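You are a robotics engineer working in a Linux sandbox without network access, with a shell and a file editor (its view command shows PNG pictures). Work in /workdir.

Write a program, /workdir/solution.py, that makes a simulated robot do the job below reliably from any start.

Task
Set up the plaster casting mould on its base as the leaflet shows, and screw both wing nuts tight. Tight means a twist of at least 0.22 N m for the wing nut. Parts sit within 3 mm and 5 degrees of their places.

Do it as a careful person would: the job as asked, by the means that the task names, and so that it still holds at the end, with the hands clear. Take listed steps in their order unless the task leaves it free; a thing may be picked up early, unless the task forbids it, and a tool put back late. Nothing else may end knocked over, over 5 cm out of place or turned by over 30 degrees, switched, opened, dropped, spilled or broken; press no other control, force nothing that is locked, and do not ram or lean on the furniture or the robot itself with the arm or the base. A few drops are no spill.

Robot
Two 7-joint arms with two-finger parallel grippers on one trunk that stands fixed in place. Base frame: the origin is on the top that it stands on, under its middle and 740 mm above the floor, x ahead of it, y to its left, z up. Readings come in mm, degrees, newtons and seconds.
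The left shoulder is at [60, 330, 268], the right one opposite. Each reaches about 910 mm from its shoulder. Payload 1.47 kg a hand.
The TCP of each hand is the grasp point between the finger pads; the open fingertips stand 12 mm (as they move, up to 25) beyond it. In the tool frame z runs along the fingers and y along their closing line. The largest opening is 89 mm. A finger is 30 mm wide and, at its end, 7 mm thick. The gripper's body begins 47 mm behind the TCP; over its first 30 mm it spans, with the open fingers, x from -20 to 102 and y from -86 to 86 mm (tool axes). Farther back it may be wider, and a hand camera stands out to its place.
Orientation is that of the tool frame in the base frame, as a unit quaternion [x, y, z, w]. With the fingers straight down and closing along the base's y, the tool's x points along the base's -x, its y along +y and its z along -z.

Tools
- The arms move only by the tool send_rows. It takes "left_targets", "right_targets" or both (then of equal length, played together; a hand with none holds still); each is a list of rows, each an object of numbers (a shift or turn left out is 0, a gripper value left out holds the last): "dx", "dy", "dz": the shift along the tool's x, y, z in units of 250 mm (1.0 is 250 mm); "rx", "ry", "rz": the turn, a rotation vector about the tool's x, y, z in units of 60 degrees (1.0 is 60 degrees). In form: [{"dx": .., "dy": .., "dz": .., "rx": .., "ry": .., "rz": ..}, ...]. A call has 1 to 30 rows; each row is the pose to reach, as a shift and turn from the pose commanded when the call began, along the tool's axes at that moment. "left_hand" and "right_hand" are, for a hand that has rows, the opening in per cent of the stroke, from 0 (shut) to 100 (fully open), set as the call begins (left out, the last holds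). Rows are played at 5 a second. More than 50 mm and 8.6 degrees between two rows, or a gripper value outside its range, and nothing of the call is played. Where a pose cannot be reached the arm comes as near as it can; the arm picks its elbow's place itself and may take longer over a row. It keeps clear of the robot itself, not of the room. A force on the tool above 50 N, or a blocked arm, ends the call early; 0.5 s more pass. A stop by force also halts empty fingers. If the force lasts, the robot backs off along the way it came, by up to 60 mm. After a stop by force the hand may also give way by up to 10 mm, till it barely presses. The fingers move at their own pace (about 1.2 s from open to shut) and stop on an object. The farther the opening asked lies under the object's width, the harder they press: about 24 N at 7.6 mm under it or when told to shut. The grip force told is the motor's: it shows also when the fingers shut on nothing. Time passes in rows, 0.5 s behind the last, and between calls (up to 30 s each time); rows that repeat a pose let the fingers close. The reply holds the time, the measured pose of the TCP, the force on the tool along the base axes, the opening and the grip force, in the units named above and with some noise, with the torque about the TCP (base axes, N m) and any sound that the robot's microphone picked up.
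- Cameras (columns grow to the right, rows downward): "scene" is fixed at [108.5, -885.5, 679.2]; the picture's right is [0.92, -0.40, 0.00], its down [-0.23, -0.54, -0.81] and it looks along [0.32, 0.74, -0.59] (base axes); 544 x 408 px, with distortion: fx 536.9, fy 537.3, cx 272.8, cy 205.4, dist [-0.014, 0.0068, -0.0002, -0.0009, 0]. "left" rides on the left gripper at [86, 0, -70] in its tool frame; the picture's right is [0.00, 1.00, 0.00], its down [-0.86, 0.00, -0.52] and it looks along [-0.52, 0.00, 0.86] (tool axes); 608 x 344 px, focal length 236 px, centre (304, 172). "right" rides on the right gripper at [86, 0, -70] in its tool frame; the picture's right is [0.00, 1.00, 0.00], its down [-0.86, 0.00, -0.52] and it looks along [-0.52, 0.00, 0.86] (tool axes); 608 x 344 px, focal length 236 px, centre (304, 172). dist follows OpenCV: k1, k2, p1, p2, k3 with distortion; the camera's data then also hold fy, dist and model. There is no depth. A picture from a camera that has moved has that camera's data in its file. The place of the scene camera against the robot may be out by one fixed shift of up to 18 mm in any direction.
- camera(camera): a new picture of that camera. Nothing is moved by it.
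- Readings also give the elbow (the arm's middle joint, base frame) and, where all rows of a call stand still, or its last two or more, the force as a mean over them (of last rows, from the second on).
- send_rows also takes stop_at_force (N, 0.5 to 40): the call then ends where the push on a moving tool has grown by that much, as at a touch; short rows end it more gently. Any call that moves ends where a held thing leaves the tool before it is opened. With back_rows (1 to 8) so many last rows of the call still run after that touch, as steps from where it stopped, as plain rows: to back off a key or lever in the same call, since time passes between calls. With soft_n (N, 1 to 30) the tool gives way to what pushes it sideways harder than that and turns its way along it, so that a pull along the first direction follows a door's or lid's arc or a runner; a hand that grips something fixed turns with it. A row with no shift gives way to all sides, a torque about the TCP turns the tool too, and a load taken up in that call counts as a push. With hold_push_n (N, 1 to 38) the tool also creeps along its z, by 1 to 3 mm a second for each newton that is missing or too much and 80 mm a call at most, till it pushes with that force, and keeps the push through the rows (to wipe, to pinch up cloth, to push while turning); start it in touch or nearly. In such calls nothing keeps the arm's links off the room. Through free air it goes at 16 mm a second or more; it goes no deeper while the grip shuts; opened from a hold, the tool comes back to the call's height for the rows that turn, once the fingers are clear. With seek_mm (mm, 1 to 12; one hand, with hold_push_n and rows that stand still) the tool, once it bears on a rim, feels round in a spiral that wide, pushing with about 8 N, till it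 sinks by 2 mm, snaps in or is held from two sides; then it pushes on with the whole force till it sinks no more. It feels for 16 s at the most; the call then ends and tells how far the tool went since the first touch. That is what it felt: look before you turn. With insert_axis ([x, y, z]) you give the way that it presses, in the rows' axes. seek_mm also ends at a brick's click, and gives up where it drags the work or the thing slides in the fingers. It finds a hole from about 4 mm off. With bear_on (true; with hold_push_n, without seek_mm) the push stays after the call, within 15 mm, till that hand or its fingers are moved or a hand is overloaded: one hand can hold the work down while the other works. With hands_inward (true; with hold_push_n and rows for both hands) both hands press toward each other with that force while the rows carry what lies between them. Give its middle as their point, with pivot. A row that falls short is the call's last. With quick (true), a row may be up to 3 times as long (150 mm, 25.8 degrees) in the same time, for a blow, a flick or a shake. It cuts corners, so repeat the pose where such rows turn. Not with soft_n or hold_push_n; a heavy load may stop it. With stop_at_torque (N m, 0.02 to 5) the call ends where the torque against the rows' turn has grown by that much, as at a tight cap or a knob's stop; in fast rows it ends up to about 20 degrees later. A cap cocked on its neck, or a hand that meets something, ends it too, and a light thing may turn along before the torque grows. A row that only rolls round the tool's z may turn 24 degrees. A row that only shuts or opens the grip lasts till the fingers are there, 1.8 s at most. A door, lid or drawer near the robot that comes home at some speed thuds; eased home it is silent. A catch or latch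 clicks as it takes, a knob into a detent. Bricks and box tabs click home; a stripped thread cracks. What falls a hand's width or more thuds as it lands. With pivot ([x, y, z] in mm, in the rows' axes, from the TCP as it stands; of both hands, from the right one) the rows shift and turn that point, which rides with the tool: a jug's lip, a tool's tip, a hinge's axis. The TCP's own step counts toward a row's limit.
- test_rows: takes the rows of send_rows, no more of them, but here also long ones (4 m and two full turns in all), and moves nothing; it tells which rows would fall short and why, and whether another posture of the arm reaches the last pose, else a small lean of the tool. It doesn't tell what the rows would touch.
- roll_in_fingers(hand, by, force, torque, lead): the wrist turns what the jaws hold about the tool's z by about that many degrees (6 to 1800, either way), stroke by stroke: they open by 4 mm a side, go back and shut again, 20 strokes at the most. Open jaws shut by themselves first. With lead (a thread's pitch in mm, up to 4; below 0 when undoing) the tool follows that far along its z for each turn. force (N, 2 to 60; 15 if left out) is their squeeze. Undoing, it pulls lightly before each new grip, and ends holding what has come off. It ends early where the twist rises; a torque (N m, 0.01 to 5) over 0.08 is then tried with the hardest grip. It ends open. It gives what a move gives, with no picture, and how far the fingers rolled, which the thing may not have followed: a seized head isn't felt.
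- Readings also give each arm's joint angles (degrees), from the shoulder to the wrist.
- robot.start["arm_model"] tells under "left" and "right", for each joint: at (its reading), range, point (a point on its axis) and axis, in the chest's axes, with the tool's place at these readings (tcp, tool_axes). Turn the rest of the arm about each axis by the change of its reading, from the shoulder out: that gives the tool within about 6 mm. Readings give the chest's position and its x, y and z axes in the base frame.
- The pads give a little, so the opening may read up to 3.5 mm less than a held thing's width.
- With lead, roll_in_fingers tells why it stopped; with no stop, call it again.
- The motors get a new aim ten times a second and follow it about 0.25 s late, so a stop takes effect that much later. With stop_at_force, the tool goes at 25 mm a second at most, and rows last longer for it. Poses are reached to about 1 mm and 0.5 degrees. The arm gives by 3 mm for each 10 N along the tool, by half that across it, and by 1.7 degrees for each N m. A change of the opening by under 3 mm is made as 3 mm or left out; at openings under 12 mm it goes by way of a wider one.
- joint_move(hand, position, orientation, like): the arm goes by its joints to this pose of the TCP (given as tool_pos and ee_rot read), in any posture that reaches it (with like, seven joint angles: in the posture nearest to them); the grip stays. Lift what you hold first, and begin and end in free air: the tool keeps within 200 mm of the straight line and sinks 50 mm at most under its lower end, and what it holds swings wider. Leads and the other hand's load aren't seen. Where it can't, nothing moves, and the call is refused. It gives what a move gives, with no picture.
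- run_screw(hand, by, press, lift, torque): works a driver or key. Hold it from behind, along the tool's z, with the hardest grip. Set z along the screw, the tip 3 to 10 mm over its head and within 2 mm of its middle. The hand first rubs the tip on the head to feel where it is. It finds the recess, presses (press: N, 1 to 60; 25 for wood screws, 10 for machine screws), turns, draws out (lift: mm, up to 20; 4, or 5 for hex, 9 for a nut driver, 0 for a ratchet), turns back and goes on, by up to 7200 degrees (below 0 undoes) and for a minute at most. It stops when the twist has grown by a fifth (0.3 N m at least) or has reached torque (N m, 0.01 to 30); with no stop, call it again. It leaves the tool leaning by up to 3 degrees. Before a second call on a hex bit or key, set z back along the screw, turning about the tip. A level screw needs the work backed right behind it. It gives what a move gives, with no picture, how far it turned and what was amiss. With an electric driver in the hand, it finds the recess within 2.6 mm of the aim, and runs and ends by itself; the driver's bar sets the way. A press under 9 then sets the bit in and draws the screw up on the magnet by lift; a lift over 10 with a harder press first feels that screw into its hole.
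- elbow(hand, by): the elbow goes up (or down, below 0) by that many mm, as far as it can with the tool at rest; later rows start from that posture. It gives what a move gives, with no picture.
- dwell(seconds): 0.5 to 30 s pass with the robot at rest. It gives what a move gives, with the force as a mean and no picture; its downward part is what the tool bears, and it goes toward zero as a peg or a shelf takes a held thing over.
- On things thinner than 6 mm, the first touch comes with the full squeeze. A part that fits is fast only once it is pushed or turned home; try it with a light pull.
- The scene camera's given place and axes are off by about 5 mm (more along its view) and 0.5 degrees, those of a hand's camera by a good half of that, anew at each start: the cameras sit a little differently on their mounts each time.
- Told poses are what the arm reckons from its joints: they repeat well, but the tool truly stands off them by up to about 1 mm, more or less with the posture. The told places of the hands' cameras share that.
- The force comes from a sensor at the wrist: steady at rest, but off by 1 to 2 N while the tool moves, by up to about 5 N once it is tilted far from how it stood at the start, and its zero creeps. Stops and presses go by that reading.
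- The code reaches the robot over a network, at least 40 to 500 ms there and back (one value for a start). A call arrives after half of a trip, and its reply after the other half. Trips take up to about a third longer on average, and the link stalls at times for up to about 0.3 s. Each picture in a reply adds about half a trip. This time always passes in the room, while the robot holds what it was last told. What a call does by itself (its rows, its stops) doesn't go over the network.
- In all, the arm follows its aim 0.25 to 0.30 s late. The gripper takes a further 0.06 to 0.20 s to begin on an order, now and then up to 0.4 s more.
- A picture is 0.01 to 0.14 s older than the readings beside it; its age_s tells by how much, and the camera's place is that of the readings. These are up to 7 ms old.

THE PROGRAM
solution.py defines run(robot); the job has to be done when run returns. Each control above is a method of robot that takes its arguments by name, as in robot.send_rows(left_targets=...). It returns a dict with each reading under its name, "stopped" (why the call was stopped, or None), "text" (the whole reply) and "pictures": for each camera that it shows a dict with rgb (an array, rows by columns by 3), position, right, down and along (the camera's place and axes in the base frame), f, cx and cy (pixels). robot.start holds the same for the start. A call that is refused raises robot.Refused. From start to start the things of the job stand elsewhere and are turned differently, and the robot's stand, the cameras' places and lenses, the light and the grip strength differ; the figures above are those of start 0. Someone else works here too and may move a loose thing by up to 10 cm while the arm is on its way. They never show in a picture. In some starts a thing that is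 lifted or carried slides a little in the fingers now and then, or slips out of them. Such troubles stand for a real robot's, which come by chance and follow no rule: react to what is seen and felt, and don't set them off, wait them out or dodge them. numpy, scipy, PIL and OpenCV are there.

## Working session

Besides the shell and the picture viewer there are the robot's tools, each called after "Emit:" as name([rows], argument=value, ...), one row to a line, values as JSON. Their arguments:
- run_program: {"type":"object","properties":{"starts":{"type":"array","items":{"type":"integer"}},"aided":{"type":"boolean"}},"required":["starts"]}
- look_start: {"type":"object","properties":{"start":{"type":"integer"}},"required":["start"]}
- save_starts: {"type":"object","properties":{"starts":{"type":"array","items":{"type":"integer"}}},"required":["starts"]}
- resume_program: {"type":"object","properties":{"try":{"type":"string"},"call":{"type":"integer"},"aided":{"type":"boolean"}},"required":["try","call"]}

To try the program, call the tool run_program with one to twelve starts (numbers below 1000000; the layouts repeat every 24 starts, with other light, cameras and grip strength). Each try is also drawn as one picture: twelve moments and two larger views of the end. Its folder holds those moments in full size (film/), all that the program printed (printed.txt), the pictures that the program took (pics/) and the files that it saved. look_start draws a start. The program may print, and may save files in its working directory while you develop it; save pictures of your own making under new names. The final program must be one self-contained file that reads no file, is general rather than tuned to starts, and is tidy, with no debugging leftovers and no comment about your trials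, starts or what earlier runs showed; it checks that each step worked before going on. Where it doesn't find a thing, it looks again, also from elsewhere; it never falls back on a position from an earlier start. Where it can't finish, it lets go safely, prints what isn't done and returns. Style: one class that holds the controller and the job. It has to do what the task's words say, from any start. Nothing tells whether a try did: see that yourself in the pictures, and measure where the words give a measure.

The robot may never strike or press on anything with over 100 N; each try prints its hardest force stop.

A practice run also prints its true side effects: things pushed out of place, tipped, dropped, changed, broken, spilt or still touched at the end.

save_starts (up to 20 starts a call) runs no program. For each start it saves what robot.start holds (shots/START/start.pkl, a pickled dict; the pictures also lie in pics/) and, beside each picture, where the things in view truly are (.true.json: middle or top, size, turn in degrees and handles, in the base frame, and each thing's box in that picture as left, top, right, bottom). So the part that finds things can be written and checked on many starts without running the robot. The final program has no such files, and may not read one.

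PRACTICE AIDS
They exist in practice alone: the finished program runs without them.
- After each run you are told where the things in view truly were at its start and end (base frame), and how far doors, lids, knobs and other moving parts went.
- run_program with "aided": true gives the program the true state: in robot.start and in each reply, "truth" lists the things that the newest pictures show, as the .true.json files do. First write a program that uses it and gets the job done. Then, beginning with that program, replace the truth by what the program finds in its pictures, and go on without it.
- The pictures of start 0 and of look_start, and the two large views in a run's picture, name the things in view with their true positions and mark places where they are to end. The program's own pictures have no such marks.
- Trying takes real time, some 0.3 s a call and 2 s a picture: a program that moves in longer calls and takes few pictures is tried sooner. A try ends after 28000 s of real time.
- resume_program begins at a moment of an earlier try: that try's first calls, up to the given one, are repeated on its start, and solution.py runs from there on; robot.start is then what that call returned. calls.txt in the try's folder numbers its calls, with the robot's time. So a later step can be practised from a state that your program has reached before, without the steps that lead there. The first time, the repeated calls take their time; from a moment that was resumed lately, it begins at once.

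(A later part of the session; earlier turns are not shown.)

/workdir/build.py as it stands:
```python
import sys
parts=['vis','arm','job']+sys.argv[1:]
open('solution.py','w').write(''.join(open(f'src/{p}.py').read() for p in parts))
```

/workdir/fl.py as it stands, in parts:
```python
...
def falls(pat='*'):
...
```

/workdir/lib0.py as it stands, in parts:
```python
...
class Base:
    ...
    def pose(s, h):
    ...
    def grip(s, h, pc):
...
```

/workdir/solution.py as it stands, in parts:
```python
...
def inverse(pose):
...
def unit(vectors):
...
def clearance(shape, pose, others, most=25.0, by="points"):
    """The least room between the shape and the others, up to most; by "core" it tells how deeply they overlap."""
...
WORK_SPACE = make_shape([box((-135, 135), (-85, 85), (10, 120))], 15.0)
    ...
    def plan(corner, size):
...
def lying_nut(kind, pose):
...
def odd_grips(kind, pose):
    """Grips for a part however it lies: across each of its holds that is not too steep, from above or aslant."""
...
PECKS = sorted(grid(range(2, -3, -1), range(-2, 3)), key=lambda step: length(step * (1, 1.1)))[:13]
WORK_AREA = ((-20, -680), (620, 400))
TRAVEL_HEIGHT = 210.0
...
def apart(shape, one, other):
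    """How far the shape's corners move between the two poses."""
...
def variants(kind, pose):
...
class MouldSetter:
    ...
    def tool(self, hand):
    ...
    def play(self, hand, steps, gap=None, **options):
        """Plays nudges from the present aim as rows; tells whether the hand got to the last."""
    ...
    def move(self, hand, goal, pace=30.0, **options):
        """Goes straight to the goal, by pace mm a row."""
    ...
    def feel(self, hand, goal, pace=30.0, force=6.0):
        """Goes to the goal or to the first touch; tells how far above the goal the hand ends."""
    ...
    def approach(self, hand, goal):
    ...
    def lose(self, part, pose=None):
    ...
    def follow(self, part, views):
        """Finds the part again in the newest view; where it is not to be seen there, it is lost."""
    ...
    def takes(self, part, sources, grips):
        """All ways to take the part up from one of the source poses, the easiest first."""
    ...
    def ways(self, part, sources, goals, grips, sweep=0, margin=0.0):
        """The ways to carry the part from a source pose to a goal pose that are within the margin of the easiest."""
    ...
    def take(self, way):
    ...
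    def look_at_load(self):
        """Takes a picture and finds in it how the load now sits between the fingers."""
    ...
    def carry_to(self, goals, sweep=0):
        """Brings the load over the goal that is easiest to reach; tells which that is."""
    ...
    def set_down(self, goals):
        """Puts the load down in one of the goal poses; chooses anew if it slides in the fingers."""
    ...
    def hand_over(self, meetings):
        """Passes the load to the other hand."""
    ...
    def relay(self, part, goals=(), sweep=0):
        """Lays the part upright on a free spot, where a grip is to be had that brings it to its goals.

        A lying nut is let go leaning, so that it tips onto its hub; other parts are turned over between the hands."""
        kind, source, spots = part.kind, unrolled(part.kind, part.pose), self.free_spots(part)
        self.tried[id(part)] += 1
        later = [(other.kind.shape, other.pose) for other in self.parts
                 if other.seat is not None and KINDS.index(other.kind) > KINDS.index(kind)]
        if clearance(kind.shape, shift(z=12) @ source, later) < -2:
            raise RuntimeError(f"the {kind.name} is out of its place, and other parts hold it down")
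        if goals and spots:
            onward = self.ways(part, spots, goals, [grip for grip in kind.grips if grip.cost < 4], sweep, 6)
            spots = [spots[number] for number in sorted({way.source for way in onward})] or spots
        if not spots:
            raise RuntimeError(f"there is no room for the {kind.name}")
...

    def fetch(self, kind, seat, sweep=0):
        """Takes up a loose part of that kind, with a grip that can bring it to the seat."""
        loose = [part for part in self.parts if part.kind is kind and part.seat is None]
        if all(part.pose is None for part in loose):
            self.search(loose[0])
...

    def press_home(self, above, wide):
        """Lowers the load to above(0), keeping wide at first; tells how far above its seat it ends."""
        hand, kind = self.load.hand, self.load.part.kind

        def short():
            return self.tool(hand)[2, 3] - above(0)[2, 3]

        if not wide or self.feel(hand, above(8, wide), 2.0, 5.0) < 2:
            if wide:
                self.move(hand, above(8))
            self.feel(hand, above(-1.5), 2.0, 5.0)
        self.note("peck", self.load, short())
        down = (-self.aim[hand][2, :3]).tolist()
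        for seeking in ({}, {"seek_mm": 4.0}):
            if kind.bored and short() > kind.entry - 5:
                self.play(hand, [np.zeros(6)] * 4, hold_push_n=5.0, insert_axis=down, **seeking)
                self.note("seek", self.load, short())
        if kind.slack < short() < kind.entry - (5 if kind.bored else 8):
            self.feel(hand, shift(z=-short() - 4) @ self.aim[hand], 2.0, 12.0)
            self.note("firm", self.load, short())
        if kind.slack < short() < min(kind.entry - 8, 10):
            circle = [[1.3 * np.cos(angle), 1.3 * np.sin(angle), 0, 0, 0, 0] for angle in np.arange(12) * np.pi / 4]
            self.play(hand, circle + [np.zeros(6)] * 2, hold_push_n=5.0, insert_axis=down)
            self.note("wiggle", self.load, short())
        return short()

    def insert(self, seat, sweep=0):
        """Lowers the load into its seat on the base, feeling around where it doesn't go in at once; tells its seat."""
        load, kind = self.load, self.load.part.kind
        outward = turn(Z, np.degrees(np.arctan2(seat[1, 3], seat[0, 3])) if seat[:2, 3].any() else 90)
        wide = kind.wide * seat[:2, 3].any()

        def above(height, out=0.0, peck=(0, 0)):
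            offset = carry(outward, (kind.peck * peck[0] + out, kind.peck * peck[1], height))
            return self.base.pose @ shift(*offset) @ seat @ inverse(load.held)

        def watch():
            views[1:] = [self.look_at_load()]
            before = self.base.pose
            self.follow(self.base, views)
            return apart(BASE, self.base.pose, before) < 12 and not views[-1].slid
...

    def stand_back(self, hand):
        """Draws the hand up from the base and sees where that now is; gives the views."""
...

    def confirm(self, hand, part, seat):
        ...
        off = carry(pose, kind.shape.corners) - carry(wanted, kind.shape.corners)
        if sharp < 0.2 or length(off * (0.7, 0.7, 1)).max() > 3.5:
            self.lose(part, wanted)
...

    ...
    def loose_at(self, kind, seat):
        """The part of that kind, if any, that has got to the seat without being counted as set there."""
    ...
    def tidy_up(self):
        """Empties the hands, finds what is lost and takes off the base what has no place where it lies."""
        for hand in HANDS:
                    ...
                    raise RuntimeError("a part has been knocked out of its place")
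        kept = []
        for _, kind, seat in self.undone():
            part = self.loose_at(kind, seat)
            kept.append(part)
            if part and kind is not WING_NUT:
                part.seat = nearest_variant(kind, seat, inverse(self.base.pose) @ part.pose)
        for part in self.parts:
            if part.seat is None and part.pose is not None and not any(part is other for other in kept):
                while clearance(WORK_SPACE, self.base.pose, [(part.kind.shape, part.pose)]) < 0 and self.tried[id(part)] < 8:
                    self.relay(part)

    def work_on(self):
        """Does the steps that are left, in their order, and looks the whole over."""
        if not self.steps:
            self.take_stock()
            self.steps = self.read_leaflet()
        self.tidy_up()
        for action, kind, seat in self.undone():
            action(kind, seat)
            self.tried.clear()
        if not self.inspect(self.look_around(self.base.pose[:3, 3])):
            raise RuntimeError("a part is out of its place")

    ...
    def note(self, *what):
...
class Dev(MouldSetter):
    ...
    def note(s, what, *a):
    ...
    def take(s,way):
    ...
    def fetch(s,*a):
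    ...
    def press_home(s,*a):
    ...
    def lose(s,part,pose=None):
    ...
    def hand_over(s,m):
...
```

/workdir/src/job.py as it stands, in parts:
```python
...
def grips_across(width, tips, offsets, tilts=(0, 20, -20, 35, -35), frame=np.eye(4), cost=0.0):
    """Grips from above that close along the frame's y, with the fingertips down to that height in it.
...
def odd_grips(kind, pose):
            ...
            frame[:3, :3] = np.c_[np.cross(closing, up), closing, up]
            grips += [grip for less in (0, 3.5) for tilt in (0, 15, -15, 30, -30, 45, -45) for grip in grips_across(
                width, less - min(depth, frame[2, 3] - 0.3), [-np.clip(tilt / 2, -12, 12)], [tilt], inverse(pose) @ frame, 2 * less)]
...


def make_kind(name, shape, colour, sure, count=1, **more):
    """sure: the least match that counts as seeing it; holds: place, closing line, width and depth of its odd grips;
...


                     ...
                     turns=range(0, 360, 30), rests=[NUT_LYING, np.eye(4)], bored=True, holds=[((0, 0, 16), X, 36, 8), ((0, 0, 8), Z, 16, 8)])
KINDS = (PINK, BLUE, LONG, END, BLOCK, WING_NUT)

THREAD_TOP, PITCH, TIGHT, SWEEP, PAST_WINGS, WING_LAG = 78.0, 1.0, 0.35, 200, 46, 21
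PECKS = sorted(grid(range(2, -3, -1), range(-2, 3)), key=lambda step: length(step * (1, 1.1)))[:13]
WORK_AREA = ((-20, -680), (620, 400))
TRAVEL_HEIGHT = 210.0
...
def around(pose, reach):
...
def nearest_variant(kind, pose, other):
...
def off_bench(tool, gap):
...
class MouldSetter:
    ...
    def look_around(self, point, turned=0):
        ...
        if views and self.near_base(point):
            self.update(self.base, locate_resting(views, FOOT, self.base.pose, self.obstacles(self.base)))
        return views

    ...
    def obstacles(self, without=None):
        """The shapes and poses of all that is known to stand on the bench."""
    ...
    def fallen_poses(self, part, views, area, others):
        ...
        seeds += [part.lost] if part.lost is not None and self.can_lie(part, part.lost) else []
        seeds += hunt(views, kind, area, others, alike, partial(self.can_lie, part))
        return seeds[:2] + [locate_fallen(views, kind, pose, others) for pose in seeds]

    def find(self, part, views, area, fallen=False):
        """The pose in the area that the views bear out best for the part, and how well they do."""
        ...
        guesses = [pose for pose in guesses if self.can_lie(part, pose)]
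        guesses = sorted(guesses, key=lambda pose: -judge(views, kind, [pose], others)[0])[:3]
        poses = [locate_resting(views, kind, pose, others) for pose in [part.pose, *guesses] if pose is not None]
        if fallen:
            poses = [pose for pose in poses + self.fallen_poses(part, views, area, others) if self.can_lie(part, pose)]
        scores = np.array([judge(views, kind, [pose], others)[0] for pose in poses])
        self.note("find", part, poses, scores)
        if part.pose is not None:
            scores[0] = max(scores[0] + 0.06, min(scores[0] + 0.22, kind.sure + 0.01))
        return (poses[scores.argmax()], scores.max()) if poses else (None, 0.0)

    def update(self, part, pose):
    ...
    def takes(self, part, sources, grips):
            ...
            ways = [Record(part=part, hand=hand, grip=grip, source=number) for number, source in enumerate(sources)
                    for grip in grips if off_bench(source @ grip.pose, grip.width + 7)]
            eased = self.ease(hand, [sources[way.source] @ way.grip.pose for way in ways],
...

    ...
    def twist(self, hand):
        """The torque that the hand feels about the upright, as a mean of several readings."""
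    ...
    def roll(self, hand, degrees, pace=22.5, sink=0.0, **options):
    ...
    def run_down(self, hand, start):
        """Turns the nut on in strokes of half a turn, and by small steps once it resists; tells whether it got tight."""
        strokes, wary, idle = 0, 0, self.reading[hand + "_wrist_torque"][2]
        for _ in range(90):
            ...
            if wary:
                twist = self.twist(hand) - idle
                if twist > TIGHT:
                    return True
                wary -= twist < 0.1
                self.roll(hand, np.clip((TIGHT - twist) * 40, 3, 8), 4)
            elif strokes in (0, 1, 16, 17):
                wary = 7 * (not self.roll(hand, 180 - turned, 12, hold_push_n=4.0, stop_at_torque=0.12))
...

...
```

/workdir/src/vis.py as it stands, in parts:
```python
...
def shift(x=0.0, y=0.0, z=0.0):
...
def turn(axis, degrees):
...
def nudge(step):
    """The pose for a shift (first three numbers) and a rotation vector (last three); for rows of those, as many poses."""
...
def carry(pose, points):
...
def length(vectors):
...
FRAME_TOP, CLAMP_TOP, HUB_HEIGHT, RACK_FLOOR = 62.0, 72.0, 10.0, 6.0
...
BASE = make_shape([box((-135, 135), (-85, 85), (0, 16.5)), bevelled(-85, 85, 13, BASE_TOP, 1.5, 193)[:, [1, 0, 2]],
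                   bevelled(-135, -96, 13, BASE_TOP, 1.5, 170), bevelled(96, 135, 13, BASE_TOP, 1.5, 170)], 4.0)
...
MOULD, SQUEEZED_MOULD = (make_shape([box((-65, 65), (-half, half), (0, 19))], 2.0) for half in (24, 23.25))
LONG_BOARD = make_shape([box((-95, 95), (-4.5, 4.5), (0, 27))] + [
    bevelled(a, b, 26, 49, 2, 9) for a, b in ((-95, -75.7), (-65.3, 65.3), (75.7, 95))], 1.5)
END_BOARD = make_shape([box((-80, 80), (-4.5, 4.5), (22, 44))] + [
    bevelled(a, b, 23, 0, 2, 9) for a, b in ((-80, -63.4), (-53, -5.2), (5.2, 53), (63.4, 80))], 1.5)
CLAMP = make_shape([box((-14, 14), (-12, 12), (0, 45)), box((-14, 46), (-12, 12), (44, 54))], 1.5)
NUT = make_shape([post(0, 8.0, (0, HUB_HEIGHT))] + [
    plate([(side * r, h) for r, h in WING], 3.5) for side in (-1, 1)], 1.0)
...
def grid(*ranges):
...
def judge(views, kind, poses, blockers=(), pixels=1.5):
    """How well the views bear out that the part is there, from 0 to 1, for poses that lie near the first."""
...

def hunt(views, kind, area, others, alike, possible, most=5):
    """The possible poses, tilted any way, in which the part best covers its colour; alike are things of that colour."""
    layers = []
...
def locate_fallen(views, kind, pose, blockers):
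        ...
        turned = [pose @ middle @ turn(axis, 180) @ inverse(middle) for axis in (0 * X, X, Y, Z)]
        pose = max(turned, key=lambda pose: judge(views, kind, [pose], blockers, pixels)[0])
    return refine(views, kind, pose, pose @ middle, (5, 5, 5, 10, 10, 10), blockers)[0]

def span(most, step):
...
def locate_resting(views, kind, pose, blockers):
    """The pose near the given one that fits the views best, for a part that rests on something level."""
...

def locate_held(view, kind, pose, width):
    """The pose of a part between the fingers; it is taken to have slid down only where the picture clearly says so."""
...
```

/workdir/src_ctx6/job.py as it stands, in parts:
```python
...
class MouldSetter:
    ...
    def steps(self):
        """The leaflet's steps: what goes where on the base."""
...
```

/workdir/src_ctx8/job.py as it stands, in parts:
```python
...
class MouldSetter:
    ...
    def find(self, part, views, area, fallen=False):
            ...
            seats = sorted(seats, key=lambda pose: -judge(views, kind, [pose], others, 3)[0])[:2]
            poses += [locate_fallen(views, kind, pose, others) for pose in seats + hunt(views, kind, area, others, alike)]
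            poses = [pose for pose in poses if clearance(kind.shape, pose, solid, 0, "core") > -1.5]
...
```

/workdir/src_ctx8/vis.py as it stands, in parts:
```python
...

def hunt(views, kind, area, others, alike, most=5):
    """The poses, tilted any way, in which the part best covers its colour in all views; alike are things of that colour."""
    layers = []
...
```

```bash
cd /workdir && mkdir -p src_ctx9 && cp src/*.py src_ctx9/ && cat > /tmp/ed.py <<'EOF'
import re
def sub(path, a, b, n=1):
    s=open(path).read()
    assert s.count(a)>=1, ('missing', a[:70])
    assert n==0 or s.count(a)==n, ('count', s.count(a), a[:70])
    open(path,'w').write(s.replace(a,b))
V,J='/workdir/src/vis.py','/workdir/src/job.py'
EOF
cat > /tmp/e1.py <<'EOF'
exec(open('/tmp/ed.py').read())
# hunt
sub(V,'''def hunt(views, kind, area, others, alike, possible, most=5):
    """The possible poses, tilted any way,''','''def hunt(views, kind, area, others, alike, most=5):
    """The poses, tilted any way,''')
sub(J,'hunt(views, kind, area, others, alike, partial(self.can_lie, part))','hunt(views, kind, area, others, alike)')
# upright
sub(V,'''key=lambda pose: judge(views, kind, [pose], blockers, pixels)[0])
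    return refine''','''key=lambda pose: judge(views, kind, [pose], blockers, pixels)[0] + 0.004 * pose[2, 2])
    return refine''')
# base coarse
sub(V,'''def locate_held(''','''def locate_roughly(views, kind, pose, blockers):
    """Like locate_resting, for a part that may have been pushed or turned some way."""
    poses = pose @ nudge(grid(span(12, 3), span(24, 3), [0], [0], [0], span(12, 1.5)))
    return poses[judge(views, kind, [pose, *poses], blockers, 3)[1:].argmax()]


def locate_held(''')
sub(J,'''        guesses = sorted(guesses, key=lambda pose: -judge(views, kind, [pose], others)[0])[:3]
''','''        guesses = sorted(guesses, key=lambda pose: -judge(views, kind, [pose], others)[0])[:3]
        if part is self.base:
            guesses += [locate_roughly(views, kind, pose, others) for pose in (part.pose, part.lost) if pose is not None]
''')
sub(J,'''            self.update(self.base, locate_resting(views, FOOT, self.base.pose, self.obstacles(self.base)))
''','''            found, score = self.find(self.base, views, around(self.base.pose, 150))
            if score > FOOT.sure:
                self.update(self.base, nearest_variant(FOOT, found, self.base.pose))
''')
# nut novelty
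sub(J,'''        scores = np.array([judge(views, kind, [pose], others)[0] for pose in poses])
''','''        scores = np.array([judge(views, kind, [pose], others)[0] for pose in poses])
        if fallen and kind is WING_NUT and part.lost is not None:
            # A nut is hard to tell from other small dark things, but those were there before.
            scores += [min(0.25 - judge(self.overview, kind, [pose], others)[0], 0.15)
                       * (length((pose - part.lost)[:3, 3]) > 30) for pose in poses]
''')
# tightness
sub(J,'THREAD_TOP, PITCH, TIGHT, SWEEP, PAST_WINGS, WING_LAG = 78.0, 1.0, 0.35, 200, 46, 21\nPECKS = sorted(grid(range(2, -3, -1), range(-2, 3)), key=lambda step: length(step * (1, 1.1)))[:13]\n',
 'THREAD_TOP, PITCH, SWEEP, PAST_WINGS, WING_LAG = 78.0, 1.0, 200, 46, 21\nTIGHT_ONCE, TIGHT_THRICE = 0.35, 0.27  # N m, well above the 0.22 asked for because the readings are noisy\n')
sub(J,'strokes, wary, idle = 0, 0, self.reading','strokes, wary, twists, idle = 0, 0, [0.0, 0.0], self.reading')
sub(J,'''                twist = self.twist(hand) - idle
                if twist > TIGHT:
                    return True
                wary -= twist < 0.1
                self.roll(hand, np.clip((TIGHT - twist) * 40, 3, 8), 4)
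''','''                twists.append(self.twist(hand) - idle)
                if twists[-1] > TIGHT_ONCE or np.mean(twists[-3:]) > TIGHT_THRICE:
                    return True
                wary -= twists[-1] < 0.1
                self.roll(hand, np.clip((TIGHT_ONCE - twists[-1]) * 40, 3, 8), 4)
''')
# kinds
a=open(J).read()
i,j=a.index('def make_kind('),a.index('KINDS = (')
a=a[:i]+'''def pecks(reach_x, reach_y, step):
    """Offsets in the base's axes at which to try a seat, the likeliest first."""
    offsets = grid(span(reach_x, step), span(reach_y, step))
    sizes = length(offsets / np.add((reach_x, reach_y), 0.01))
    return offsets[np.argsort(sizes)][:(sizes < 1.02).sum()]


def make_kind(name, shape, colour, sure, stage, count=1, **more):
    """sure: the least match that counts as seeing it; stage: its step in the leaflet;
    holds: place, closing line, width and depth of its odd grips; bored: whether it goes over a stud;
    wide: how far outward it keeps on the way down; and as heights above its seat: hover, where it is looked at,
    entry, where it can first touch, and slack, where it may be let go."""
    usual = dict(rests=[np.eye(4)], top_colour=colour, turns=(0, 180), hover=32.0, slack=2.0, wide=0.0, bored=False)
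    return Record(name=name, shape=shape, colour=colour, sure=sure, stage=stage, count=count, **{**usual, **more})


def board(height, places):
    return dict(rests=[shift(z=RACK_FLOOR)], top_colour="varnish", holds=[
        ((side * x, 0, height / 2), *hold) for x in places for side in (1, -1) for hold in ((Z, height, 4), (Y, 9, -4))])


NUT_LYING, NUT_LEANING = shift(z=8) @ turn(X, 90), shift(z=4) @ turn(X, 30)
SILICONE = dict(grips=grips_across(47, 2, [0, 25, -25]) + grips_across(47, 8, [0, 25, -25], cost=2.0), entry=7.0, slack=5.1,
                holds=[((x, 0, 9.5), *hold) for x in (0, 45, -45) for hold in ((Y, 47, 7), (Z, 18, -6))], pecks=pecks(5.4, 3.6, 1.8))
BORED = dict(bored=True, pecks=pecks(2.5, 2.5, 2.5))

FOOT = make_kind("base", BASE, "wood", 0.66, 1)
PINK = make_kind("pink mould", MOULD, "pink", 0.72, 2, **SILICONE)
BLUE = make_kind("blue mould", MOULD, "blue", 0.72, 2, **SILICONE)
LONG = make_kind("long board", LONG_BOARD, "brown", 0.6, 3, 3, grips=grips_across(9, 29, [0, 25, -25, 45, -45], (0, 20, -20)),
                 hover=36.0, entry=24.0, wide=2.5, pecks=pecks(0, 3.2, 0.8), **board(49, (15, 48, 80)))
END = make_kind("end board", END_BOARD, "brown", 0.6, 4, 2, grips=grips_across(9, 24, [0, 29, -29], (0, 20, -20)),
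                hover=76.0, entry=44.0, slack=8.0, wide=1.0, pecks=pecks(0, 6.6, 2.2), **board(44, (20, 42, 68)))
BLOCK = make_kind("clamp", CLAMP, "yellow", 0.6, 5, 2, grips=grips_across(24, 34, [6]), hover=82.0, entry=70.0, turns=(0,),
                  holds=[((6, 0, 44), Y, 24, 10), ((0, 0, 12), Y, 24, 10), ((16, 0, 49), X, 60, 10), ((0, 0, 12), X, 28, 10)], **BORED)
WING_NUT = make_kind("wing nut", NUT, "steel", 0.66, 6, 2, grips=grips_across(16, 2, [0], [0]), entry=10.0, slack=4.0,
                     turns=range(0, 360, 30), rests=[NUT_LYING, np.eye(4)],
                     holds=[((0, 0, 16), X, 36, 8), ((0, 0, 10), Z, 19, 8)], **BORED)
'''+a[j:]
open(J,'w').write(a)
sub(J,'''            grips += [grip for less in (0, 3.5) for tilt''','''            shallower = (0,) if kind.shape is NUT else (0, 3.5)
            grips += [grip for less in shallower for tilt''')
# takes
sub(J,'''for grip in grips if off_bench(source @ grip.pose, grip.width + 7)]''','''for grip in grips if self.tried[hand, grip.name] < 5 and off_bench(source @ grip.pose, grip.width + 7)]''')
EOF
python /tmp/e1.py; grep -n "self.tried" src/job.py
```

```text
137:        self.tried = Counter()
220:        self.tried[hand] += 0.3 * (not arrived)
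334:        fallen, turned, guess = part is not self.base, 25 * self.tried["searches"], part.lost
335:        self.tried["searches"] += 1
414:                    for grip in grips if self.tried[hand, grip.name] < 5 and off_bench(source @ grip.pose, grip.width + 7)]
418:                way.cost = cost + way.grip.cost + (hand in self.parked) + 3 * self.tried[hand, way.grip.name] + 2 * self.tried[hand]
490:        self.tried[hand, grip.name] += 0.3
492:            self.tried[hand, grip.name] += 2
503:        self.tried[hand, grip.name] += 1
616:        self.tried[id(part)] += 1
657:                self.relay(min(loose, key=lambda part: self.tried[id(part)]), goals, sweep)
882:                while clearance(WORK_SPACE, self.base.pose, [(part.kind.shape, part.pose)]) < 0 and self.tried[id(part)] < 8:
893:            self.tried.clear()
```

```bash
cd /workdir && cat > /tmp/e2.py <<'EOF'
exec(open('/tmp/ed.py').read())
a=open(J).read()
i,j=a.index('    def press_home('),a.index('    def stand_back(')
a=a[:i]+'''    def press_home(self, above, wide):
        """Lowers the load to above(0), keeping wide at first; tells how far above its seat it ends."""
        hand, kind = self.load.hand, self.load.part.kind

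        def short():
            return self.tool(hand)[2, 3] - above(0)[2, 3]

        def push():
            self.feel(hand, shift(z=-short() - 4) @ self.aim[hand], 2.0, 12.0)
            self.note("firm", self.load, short())

        if not wide or self.feel(hand, above(8, wide), 2.0, 5.0) < 2:
            if wide:
                self.move(hand, above(8))
            self.feel(hand, above(-1.5), 2.0, 5.0)
        self.note("peck", self.load, short())
        down = (-self.aim[hand][2, :3]).tolist()
        if kind.bored:
            for seeking in ({}, {"seek_mm": 4.0}):
                if short() > kind.entry - 5:
                    self.play(hand, [np.zeros(6)] * 4, hold_push_n=5.0, insert_axis=down, **seeking)
                    self.note("seek", self.load, short())
            if kind.slack < short() < kind.entry - 5:
                push()
        elif kind.shape is not MOULD and short() < kind.entry - 8:
            push()
            if short() > 1:
                wiggle = np.c_[WIGGLE @ self.base.pose[:3, :3].T @ self.aim[hand][:3, :3], 0 * WIGGLE]
                self.play(hand, wiggle, hold_push_n=4.0, insert_axis=down)
                self.note("wiggle", self.load, short())
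                push()
        return short()

    def insert(self, seat, sweep=0):
        """Lowers the load into its seat on the base, feeling around where it doesn't go in at once; tells its seat."""
        load, kind = self.load, self.load.part.kind
        outward, slack = unit(seat[:3, 3] * (1, 1, 0)), kind.slack

        def above(height, out=0.0, peck=(0, 0)):
            return self.base.pose @ shift(*np.r_[peck, height] + out * outward) @ seat @ inverse(load.held)

        def watch():
            views[1:] = [self.look_at_load()]
            before = self.base.pose
            self.follow(self.base, views)
            return apart(BASE, self.base.pose, before) < 12 and not views[-1].slid

        for _ in range(4):
            seat, views = variants(kind, seat)[self.carry_to(variants(kind, self.base.pose @ seat), sweep)], []
            if not watch():
                continue
            self.approach(load.hand, above(kind.hover))
            for peck in kind.pecks:
                if not watch():
                    break
                self.approach(load.hand, above(kind.entry + 3, kind.wide, peck))
                short = self.press_home(partial(above, peck=peck), kind.wide * outward.any())
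                if short <= slack:
                    if kind.shape is MOULD:
                        self.move(load.hand, shift(*1.5 * self.base.pose[:3, :3] @ outward) @ self.aim[load.hand])
                    return seat
                if kind is LONG and short < 8:
                    slack = min(slack + 1.5, 7)  # it may have slid in the fingers unseen, and be home already
                self.move(load.hand, shift(z=kind.hover - short) @ self.aim[load.hand])
                views.clear()
            else:
                break
        raise RuntimeError(f"the {kind.name} doesn't go into its place")

'''+a[j:]
i,j=a.index('        later = [(other.kind.shape'),a.index('    def fetch(')
a=a[:i]+'''        later = [(other.kind.shape, other.pose) for other in self.parts if other.seat is not None and other.kind.stage > kind.stage]
        if clearance(kind.shape, shift(z=12) @ source, later) < -2:
            raise RuntimeError(f"the {kind.name} is out of its place, and other parts hold it down")
        if goals and spots:
            onward = self.ways(part, spots, goals, [grip for grip in kind.grips if grip.cost < 4], sweep, 6)
            spots = [spots[number] for number in sorted({way.source for way in onward})] or spots
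        if not spots:
            raise RuntimeError(f"there is no room for the {kind.name}")
        grips = odd_grips(kind, source) + (kind.grips if source[2, 2] > 0.7 else [])
        rests = ((NUT_LEANING, 0), (NUT_LYING, 14)) if lying_nut(kind, source) else ((np.eye(4), 0),)
        plans = [(way.cost + detour, way, rest) for rest, detour in rests
                 for way in self.ways(part, [source], [spot @ rest for spot in spots], grips)[:1]]
        cost, way, rest = min(plans, key=lambda plan: plan[0], default=(np.inf, None, np.eye(4)))
        meetings = []
        if cost > 22 and kind is not WING_NUT:
            for giving in self.takes(part, [source], grips)[:12]:
                meetings = self.meetings(giving, spots)
                if meetings:
                    way = giving
                    break
        if way is None:
            self.lose(part)
            raise RuntimeError(f"no grip on the {kind.name} is within reach")
        if self.take(way):
            if meetings:
                self.hand_over(meetings)
            self.set_down([spot @ rest for spot in spots])
            if rest is NUT_LEANING:
                part.pose = part.pose @ inverse(rest) @ shift(y=6)

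'''+a[j:]
i,j=a.index('        kept = []\n'),a.index('    def work_on(')
a=a[:i]+'''        for _, kind, seat in self.undone():
            part = self.loose_at(kind, seat)
            if part and kind is not WING_NUT:
                part.seat = nearest_variant(kind, seat, inverse(self.base.pose) @ part.pose)
        self.clear_base()

    def clear_base(self):
        """Takes off the base what has no place where it lies and, until a nut is on, what belongs to later steps."""
        undone = self.undone()
        started = [self.loose_at(kind, seat) for _, kind, seat in undone]
        if undone and not any(started) and sum(kind is WING_NUT for _, kind, _ in undone) == WING_NUT.count:
            for part in self.parts:
                if part.kind.stage > undone[0][1].stage:
                    part.seat = None
        for part in self.parts[::-1]:
            if part.seat is None and part.pose is not None and not any(part is nut for nut in started):
                while clearance(WORK_SPACE, self.base.pose, [(part.kind.shape, part.pose)]) < 0 and self.tried[id(part)] < 8:
                    self.relay(part)

'''+a[j:]
open(J,'w').write(a)
sub(J,'"""Empties the hands, finds what is lost and takes off the base what has no place where it lies."""','"""Empties the hands, finds what is lost, and counts as set what turns out to be in its seat."""')
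sub(J,'length(off * (0.7, 0.7, 1)).max() > 3.5','length(off * (0.5, 0.5, 1)).max() > (4.5 if kind in (LONG, END) else 3.5)')
sub(J,'WORK_AREA = (','WIGGLE = np.array([(3.5 * np.sin(angle), np.sin(2 * angle), 0) for angle in [*np.linspace(0, 2 * np.pi, 17)[1:], 0, 0]])\nWORK_AREA = (')
EOF
python /tmp/e2.py; python build.py dev cfg main; export OMP_NUM_THREADS=1 OPENBLAS_NUM_THREADS=1; python -c "
import solution as s
for k in s.KINDS: print(k.name, len(k.pecks), k.pecks[:8].round(1).tolist())
print(s.WIGGLE.round(1).tolist())"; cat t75.py; cat fl.py | head -40
```

```text
pink mould 19 [[-0.0, 0.0], [1.8, 0.0], [-1.8, 0.0], [-0.0, -1.8], [-0.0, 1.8], [1.8, -1.8], [1.8, 1.8], [-1.8, -1.8]]
blue mould 19 [[-0.0, 0.0], [1.8, 0.0], [-1.8, 0.0], [-0.0, -1.8], [-0.0, 1.8], [1.8, -1.8], [1.8, 1.8], [-1.8, -1.8]]
long board 9 [[0.0, -0.0], [0.0, 0.8], [0.0, -0.8], [0.0, 1.6], [0.0, -1.6], [0.0, 2.4], [0.0, -2.4], [0.0, 3.2]]
end board 7 [[0.0, 0.0], [0.0, -2.2], [0.0, 2.2], [0.0, -4.4], [0.0, 4.4], [0.0, -6.6], [0.0, 6.6]]
clamp 5 [[0.0, 0.0], [-2.5, 0.0], [0.0, 2.5], [0.0, -2.5], [2.5, 0.0]]
wing nut 5 [[0.0, 0.0], [-2.5, 0.0], [0.0, 2.5], [0.0, -2.5], [2.5, 0.0]]
[[1.3, 0.7, 0.0], [2.5, 1.0, 0.0], [3.2, 0.7, 0.0], [3.5, 0.0, 0.0], [3.2, -0.7, 0.0], [2.5, -1.0, 0.0], [1.3, -0.7, 0.0], [0.0, -0.0, 0.0], [-1.3, 0.7, 0.0], [-2.5, 1.0, 0.0], [-3.2, 0.7, 0.0], [-3.5, 0.0, 0.0], [-3.2, -0.7, 0.0], [-2.5, -1.0, 0.0], [-1.3, -0.7, 0.0], [-0.0, -0.0, 0.0], [0.0, 0.0, 0.0], [0.0, 0.0, 0.0]]
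from fl import *
for pat in sys.argv[1:]:
  for r in falls(pat):
    t0=time.time(); sc=[]; r.job.note=lambda w,p,poses,scores: sc.append((poses,scores))
    pose,score=r.job.find(r.part,r.views,WORK_AREA if r.point is None else around(shift(*r.point),170),True)
    P,S=sc[0]; k=r.part.kind; out=[]; seen=[]
    for i in np.argsort(-S):
        c=carry(P[i],k.shape.middle)
        if any(length(c-s)<8 for s in seen) or len(seen)>2: continue
        seen.append(c); e=min([length(c-t['centre']) for t in r.truth]+[999])
        out.append('%s%s %.2f/%.2f'%('*%.1f'%e if e<8 else '',c.round().astype(int),S[i],judge(r.job.overview,k,[P[i]],[(POLE,np.eye(4))])[0]))
    print(r.name[4:],k.name[:4],'S' if r.point is None else '',' '.join(out),'%.0fs'%(time.time()-t0),flush=True)
from lg import *
def falls(pat='*'):
    for f in sorted(glob.glob('data/fall_%s.pk'%pat)):
        d=pickle.load(open(f,'rb')); d['name']=f[10:-3]
        P=pickle.load(open('runs/%s/log.pkl'%d['run'],'rb'))
        job=MouldSetter(Record(start={**P[2]},Refused=Exception)); job.base.pose=d['base']
        for p,(pose,seat) in zip(job.parts,d['parts']): p.pose,p.seat=pose,seat
        job.fixtures=[(globals()[a],b) for a,b in d['fixtures']]; job.overview=[fat(v) for v in d['overview']]
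        [*job.parts,job.base][d['index']].lost=d.get('lost'); job.steps=job.read_leaflet()
        yield Record(job=job,part=[*job.parts,job.base][d['index']],views=[fat(v) for v in d['views']],point=d['point'],truth=d['truth'],name=d['name'])
def centre(kind,pose):
    c=carry(pose,kind.shape.corners); return carry(pose,kind.shape.middle),c[:,2].min(),c[:,2].max()
def report(r,pose,score):
    if pose is None: return 'none'
    c,lo,hi=centre(r.part.kind,pose); t=min(r.truth or [dict(centre=[0,0,0],tilt=0,foot_top_z=0)],key=lambda t:length(c-t['centre']))
    return 'err %.1f score %.2f tilt %.0f (true %s tilt %d z %s)'%(length(c-t['centre']),score,np.degrees(np.arccos(np.clip(pose[2,2],-1,1))),np.array(t['centre']),t['tilt'],t['foot_top_z'])
if __name__=='__main__':
    ims=[]
    for r in falls(sys.argv[1] if len(sys.argv)>1 else '*'):
        t0=time.time(); sc=[]; r.job.note=lambda w,p,poses,scores: sc.append(np.sort(scores)[::-1][:4])
        pose,score=r.job.find(r.part,r.views,WORK_AREA if r.point is None else around(shift(*r.point),170),True)
        print(r.name,r.part.kind.name,len(r.views),report(r,pose,score),sc[0],'%.0fs'%(time.time()-t0),flush=True)
        if pose is not None: ims+=[draw(v,[(r.part.kind.shape,pose)],size=(260,170),pad=15) for v in (r.views*2)[:6]]
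    tile(ims,6,out=sys.argv[2] if len(sys.argv)>2 else 'v/a.png')
```

```bash
cd /workdir && cat > /tmp/e3.py <<'EOF'
exec(open('/tmp/ed.py').read())
sub(J,'''        for part in self.parts[::-1]:
            if part.seat is None and part.pose is not None and not any(part is nut for nut in started):
                while clearance(WORK_SPACE, self.base.pose, [(part.kind.shape, part.pose)]) < 0 and self.tried[id(part)] < 8:
                    self.relay(part)
''','''        loose = [part for part in self.parts if part.seat is None and part.pose is not None and id(part) not in map(id, started)]
        for part in sorted(loose, key=lambda part: -carry(part.pose, part.kind.shape.middle)[2]):
            while clearance(WORK_SPACE, self.base.pose, [(part.kind.shape, part.pose)]) < 0 and self.tried[id(part)] < 8:
                self.relay(part)
''')
EOF
python /tmp/e3.py; python build.py dev cfg main; export OMP_NUM_THREADS=1 OPENBLAS_NUM_THREADS=1; ls data/fall_* | wc -l; cat > t76.py <<'EOF'
from fl import *
for r in falls(sys.argv[1]):
    if r.part.kind not in (WING_NUT,FOOT): continue
    t0=time.time(); sc=[]; r.job.note=lambda w,p,poses,scores: sc.append((poses,scores.copy()))
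    pose,score=r.job.find(r.part,r.views,WORK_AREA if r.point is None else around(shift(*r.point),170),r.part.kind is not FOOT)
    P,S=sc[0]; k=r.part.kind; out=[]; seen=[]
    for i in np.argsort(-S):
        c=carry(P[i],k.shape.middle)
        if any(length(c-s)<8 for s in seen) or len(seen)>2: continue
        seen.append(c); e=min([length(c-t['centre']) for t in r.truth]+[999])
        out.append('%s%s %.2f'%('*%.1f'%e if e<8 else '',c.round().astype(int),S[i]))
    print(r.name,k.name[:4],'S' if r.point is None else '','L' if r.part.lost is not None else '-',' '.join(out),'%.0fs'%(time.time()-t0),flush=True)
EOF
(timeout 550 python t76.py '03[0-2]*' > /tmp/a1.txt 2>&1 &) ; timeout 550 python t76.py '033*' > /tmp/a2.txt 2>&1; sleep 5; cat /tmp/a1.txt /tmp/a2.txt | cut -c1-170
```

```text
34
033_start111_391 wing  L *1.9[193  67  10] 0.91 [ 328 -131   88] 0.35 14s
033_start126_521 wing  L *0.8[ 273 -200    8] 0.74 [114 -11  83] 0.43 [  98 -282   10] 0.25 16s
033_start126_543 wing  L *1.3[ 273 -199    7] 0.61 [119 -10  88] 0.34 [ 105 -367   13] 0.25 14s
033_start126_558 wing S L *1.6[ 273 -199    8] 0.58 [122  -9  79] 0.41 [119 -10  88] 0.37 14s
033_start126_566 wing  L *2.2[ 271 -199    7] 0.71 [118  -9  89] 0.01 7s
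033_start126_578 wing  L *1.5[ 273 -199    7] 0.60 [117 -13  77] 0.32 [ 107 -366   10] 0.21 15s
033_start126_592 wing S L *1.4[ 273 -199    8] 0.64 [118 -10  88] 0.33 [321 346  10] 0.23 14s
033_start126_598 wing  L [118  -9  89] 0.02 *2.6[ 273 -199    9] 0.00 6s
033_start126_619 wing  L [118  -9  89] 0.01 7s
033_start126_634 wing S L *2.1[ 274 -199    8] 0.73 [257 347  10] 0.32 [118 -10  88] 0.31 13s
033_start126_646 wing  L *1.8[ 274 -198    8] 0.63 [117 -11  88] 0.45 [ 105 -287   10] 0.26 13s
033_start126_654 wing  L [118  -9  89] 0.01 7s
```

```bash
cd /workdir && ls data/fall_* | sed 's/data.fall_//' | tr '\n' ' '; cat /tmp/a1.txt | tail -3; sed -i 's/min(0.25 - judge(self.overview, kind, \[pose\], others)\[0\], 0.15)/min(0.32 - judge(self.overview, kind, [pose], others)[0], 0.21)/' src/job.py; grep -n "0.32 - judge" src/job.py;  python build.py dev cfg main; export OMP_NUM_THREADS=1 OPENBLAS_NUM_THREADS=1; timeout 500 python t76.py 'start*' 2>&1 | cut -c1-170
```

```text
028_start103_156.pk 028_start106_127.pk 028_start111_251.pk 028_start111_576.pk 028_start112_142.pk 028_start112_204.pk 028_start113_223.pk 028_start113_246.pk 028_start124_379.pk 028_start126_066.pk 028_start126_457.pk 033_start110_112.pk 033_start110_127.pk 033_start111_306.pk 033_start111_391.pk 033_start112_061.pk 033_start112_192.pk 033_start112_234.pk 033_start114_111.pk 033_start114_126.pk 033_start116_258.pk 033_start116_281.pk 033_start126_089.pk 033_start126_521.pk 033_start126_543.pk 033_start126_558.pk 033_start126_566.pk 033_start126_578.pk 033_start126_592.pk 033_start126_598.pk 033_start126_619.pk 033_start126_634.pk 033_start126_646.pk 033_start126_654.pk 304:            scores += [min(0.32 - judge(self.overview, kind, [pose], others)[0], 0.21)
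```

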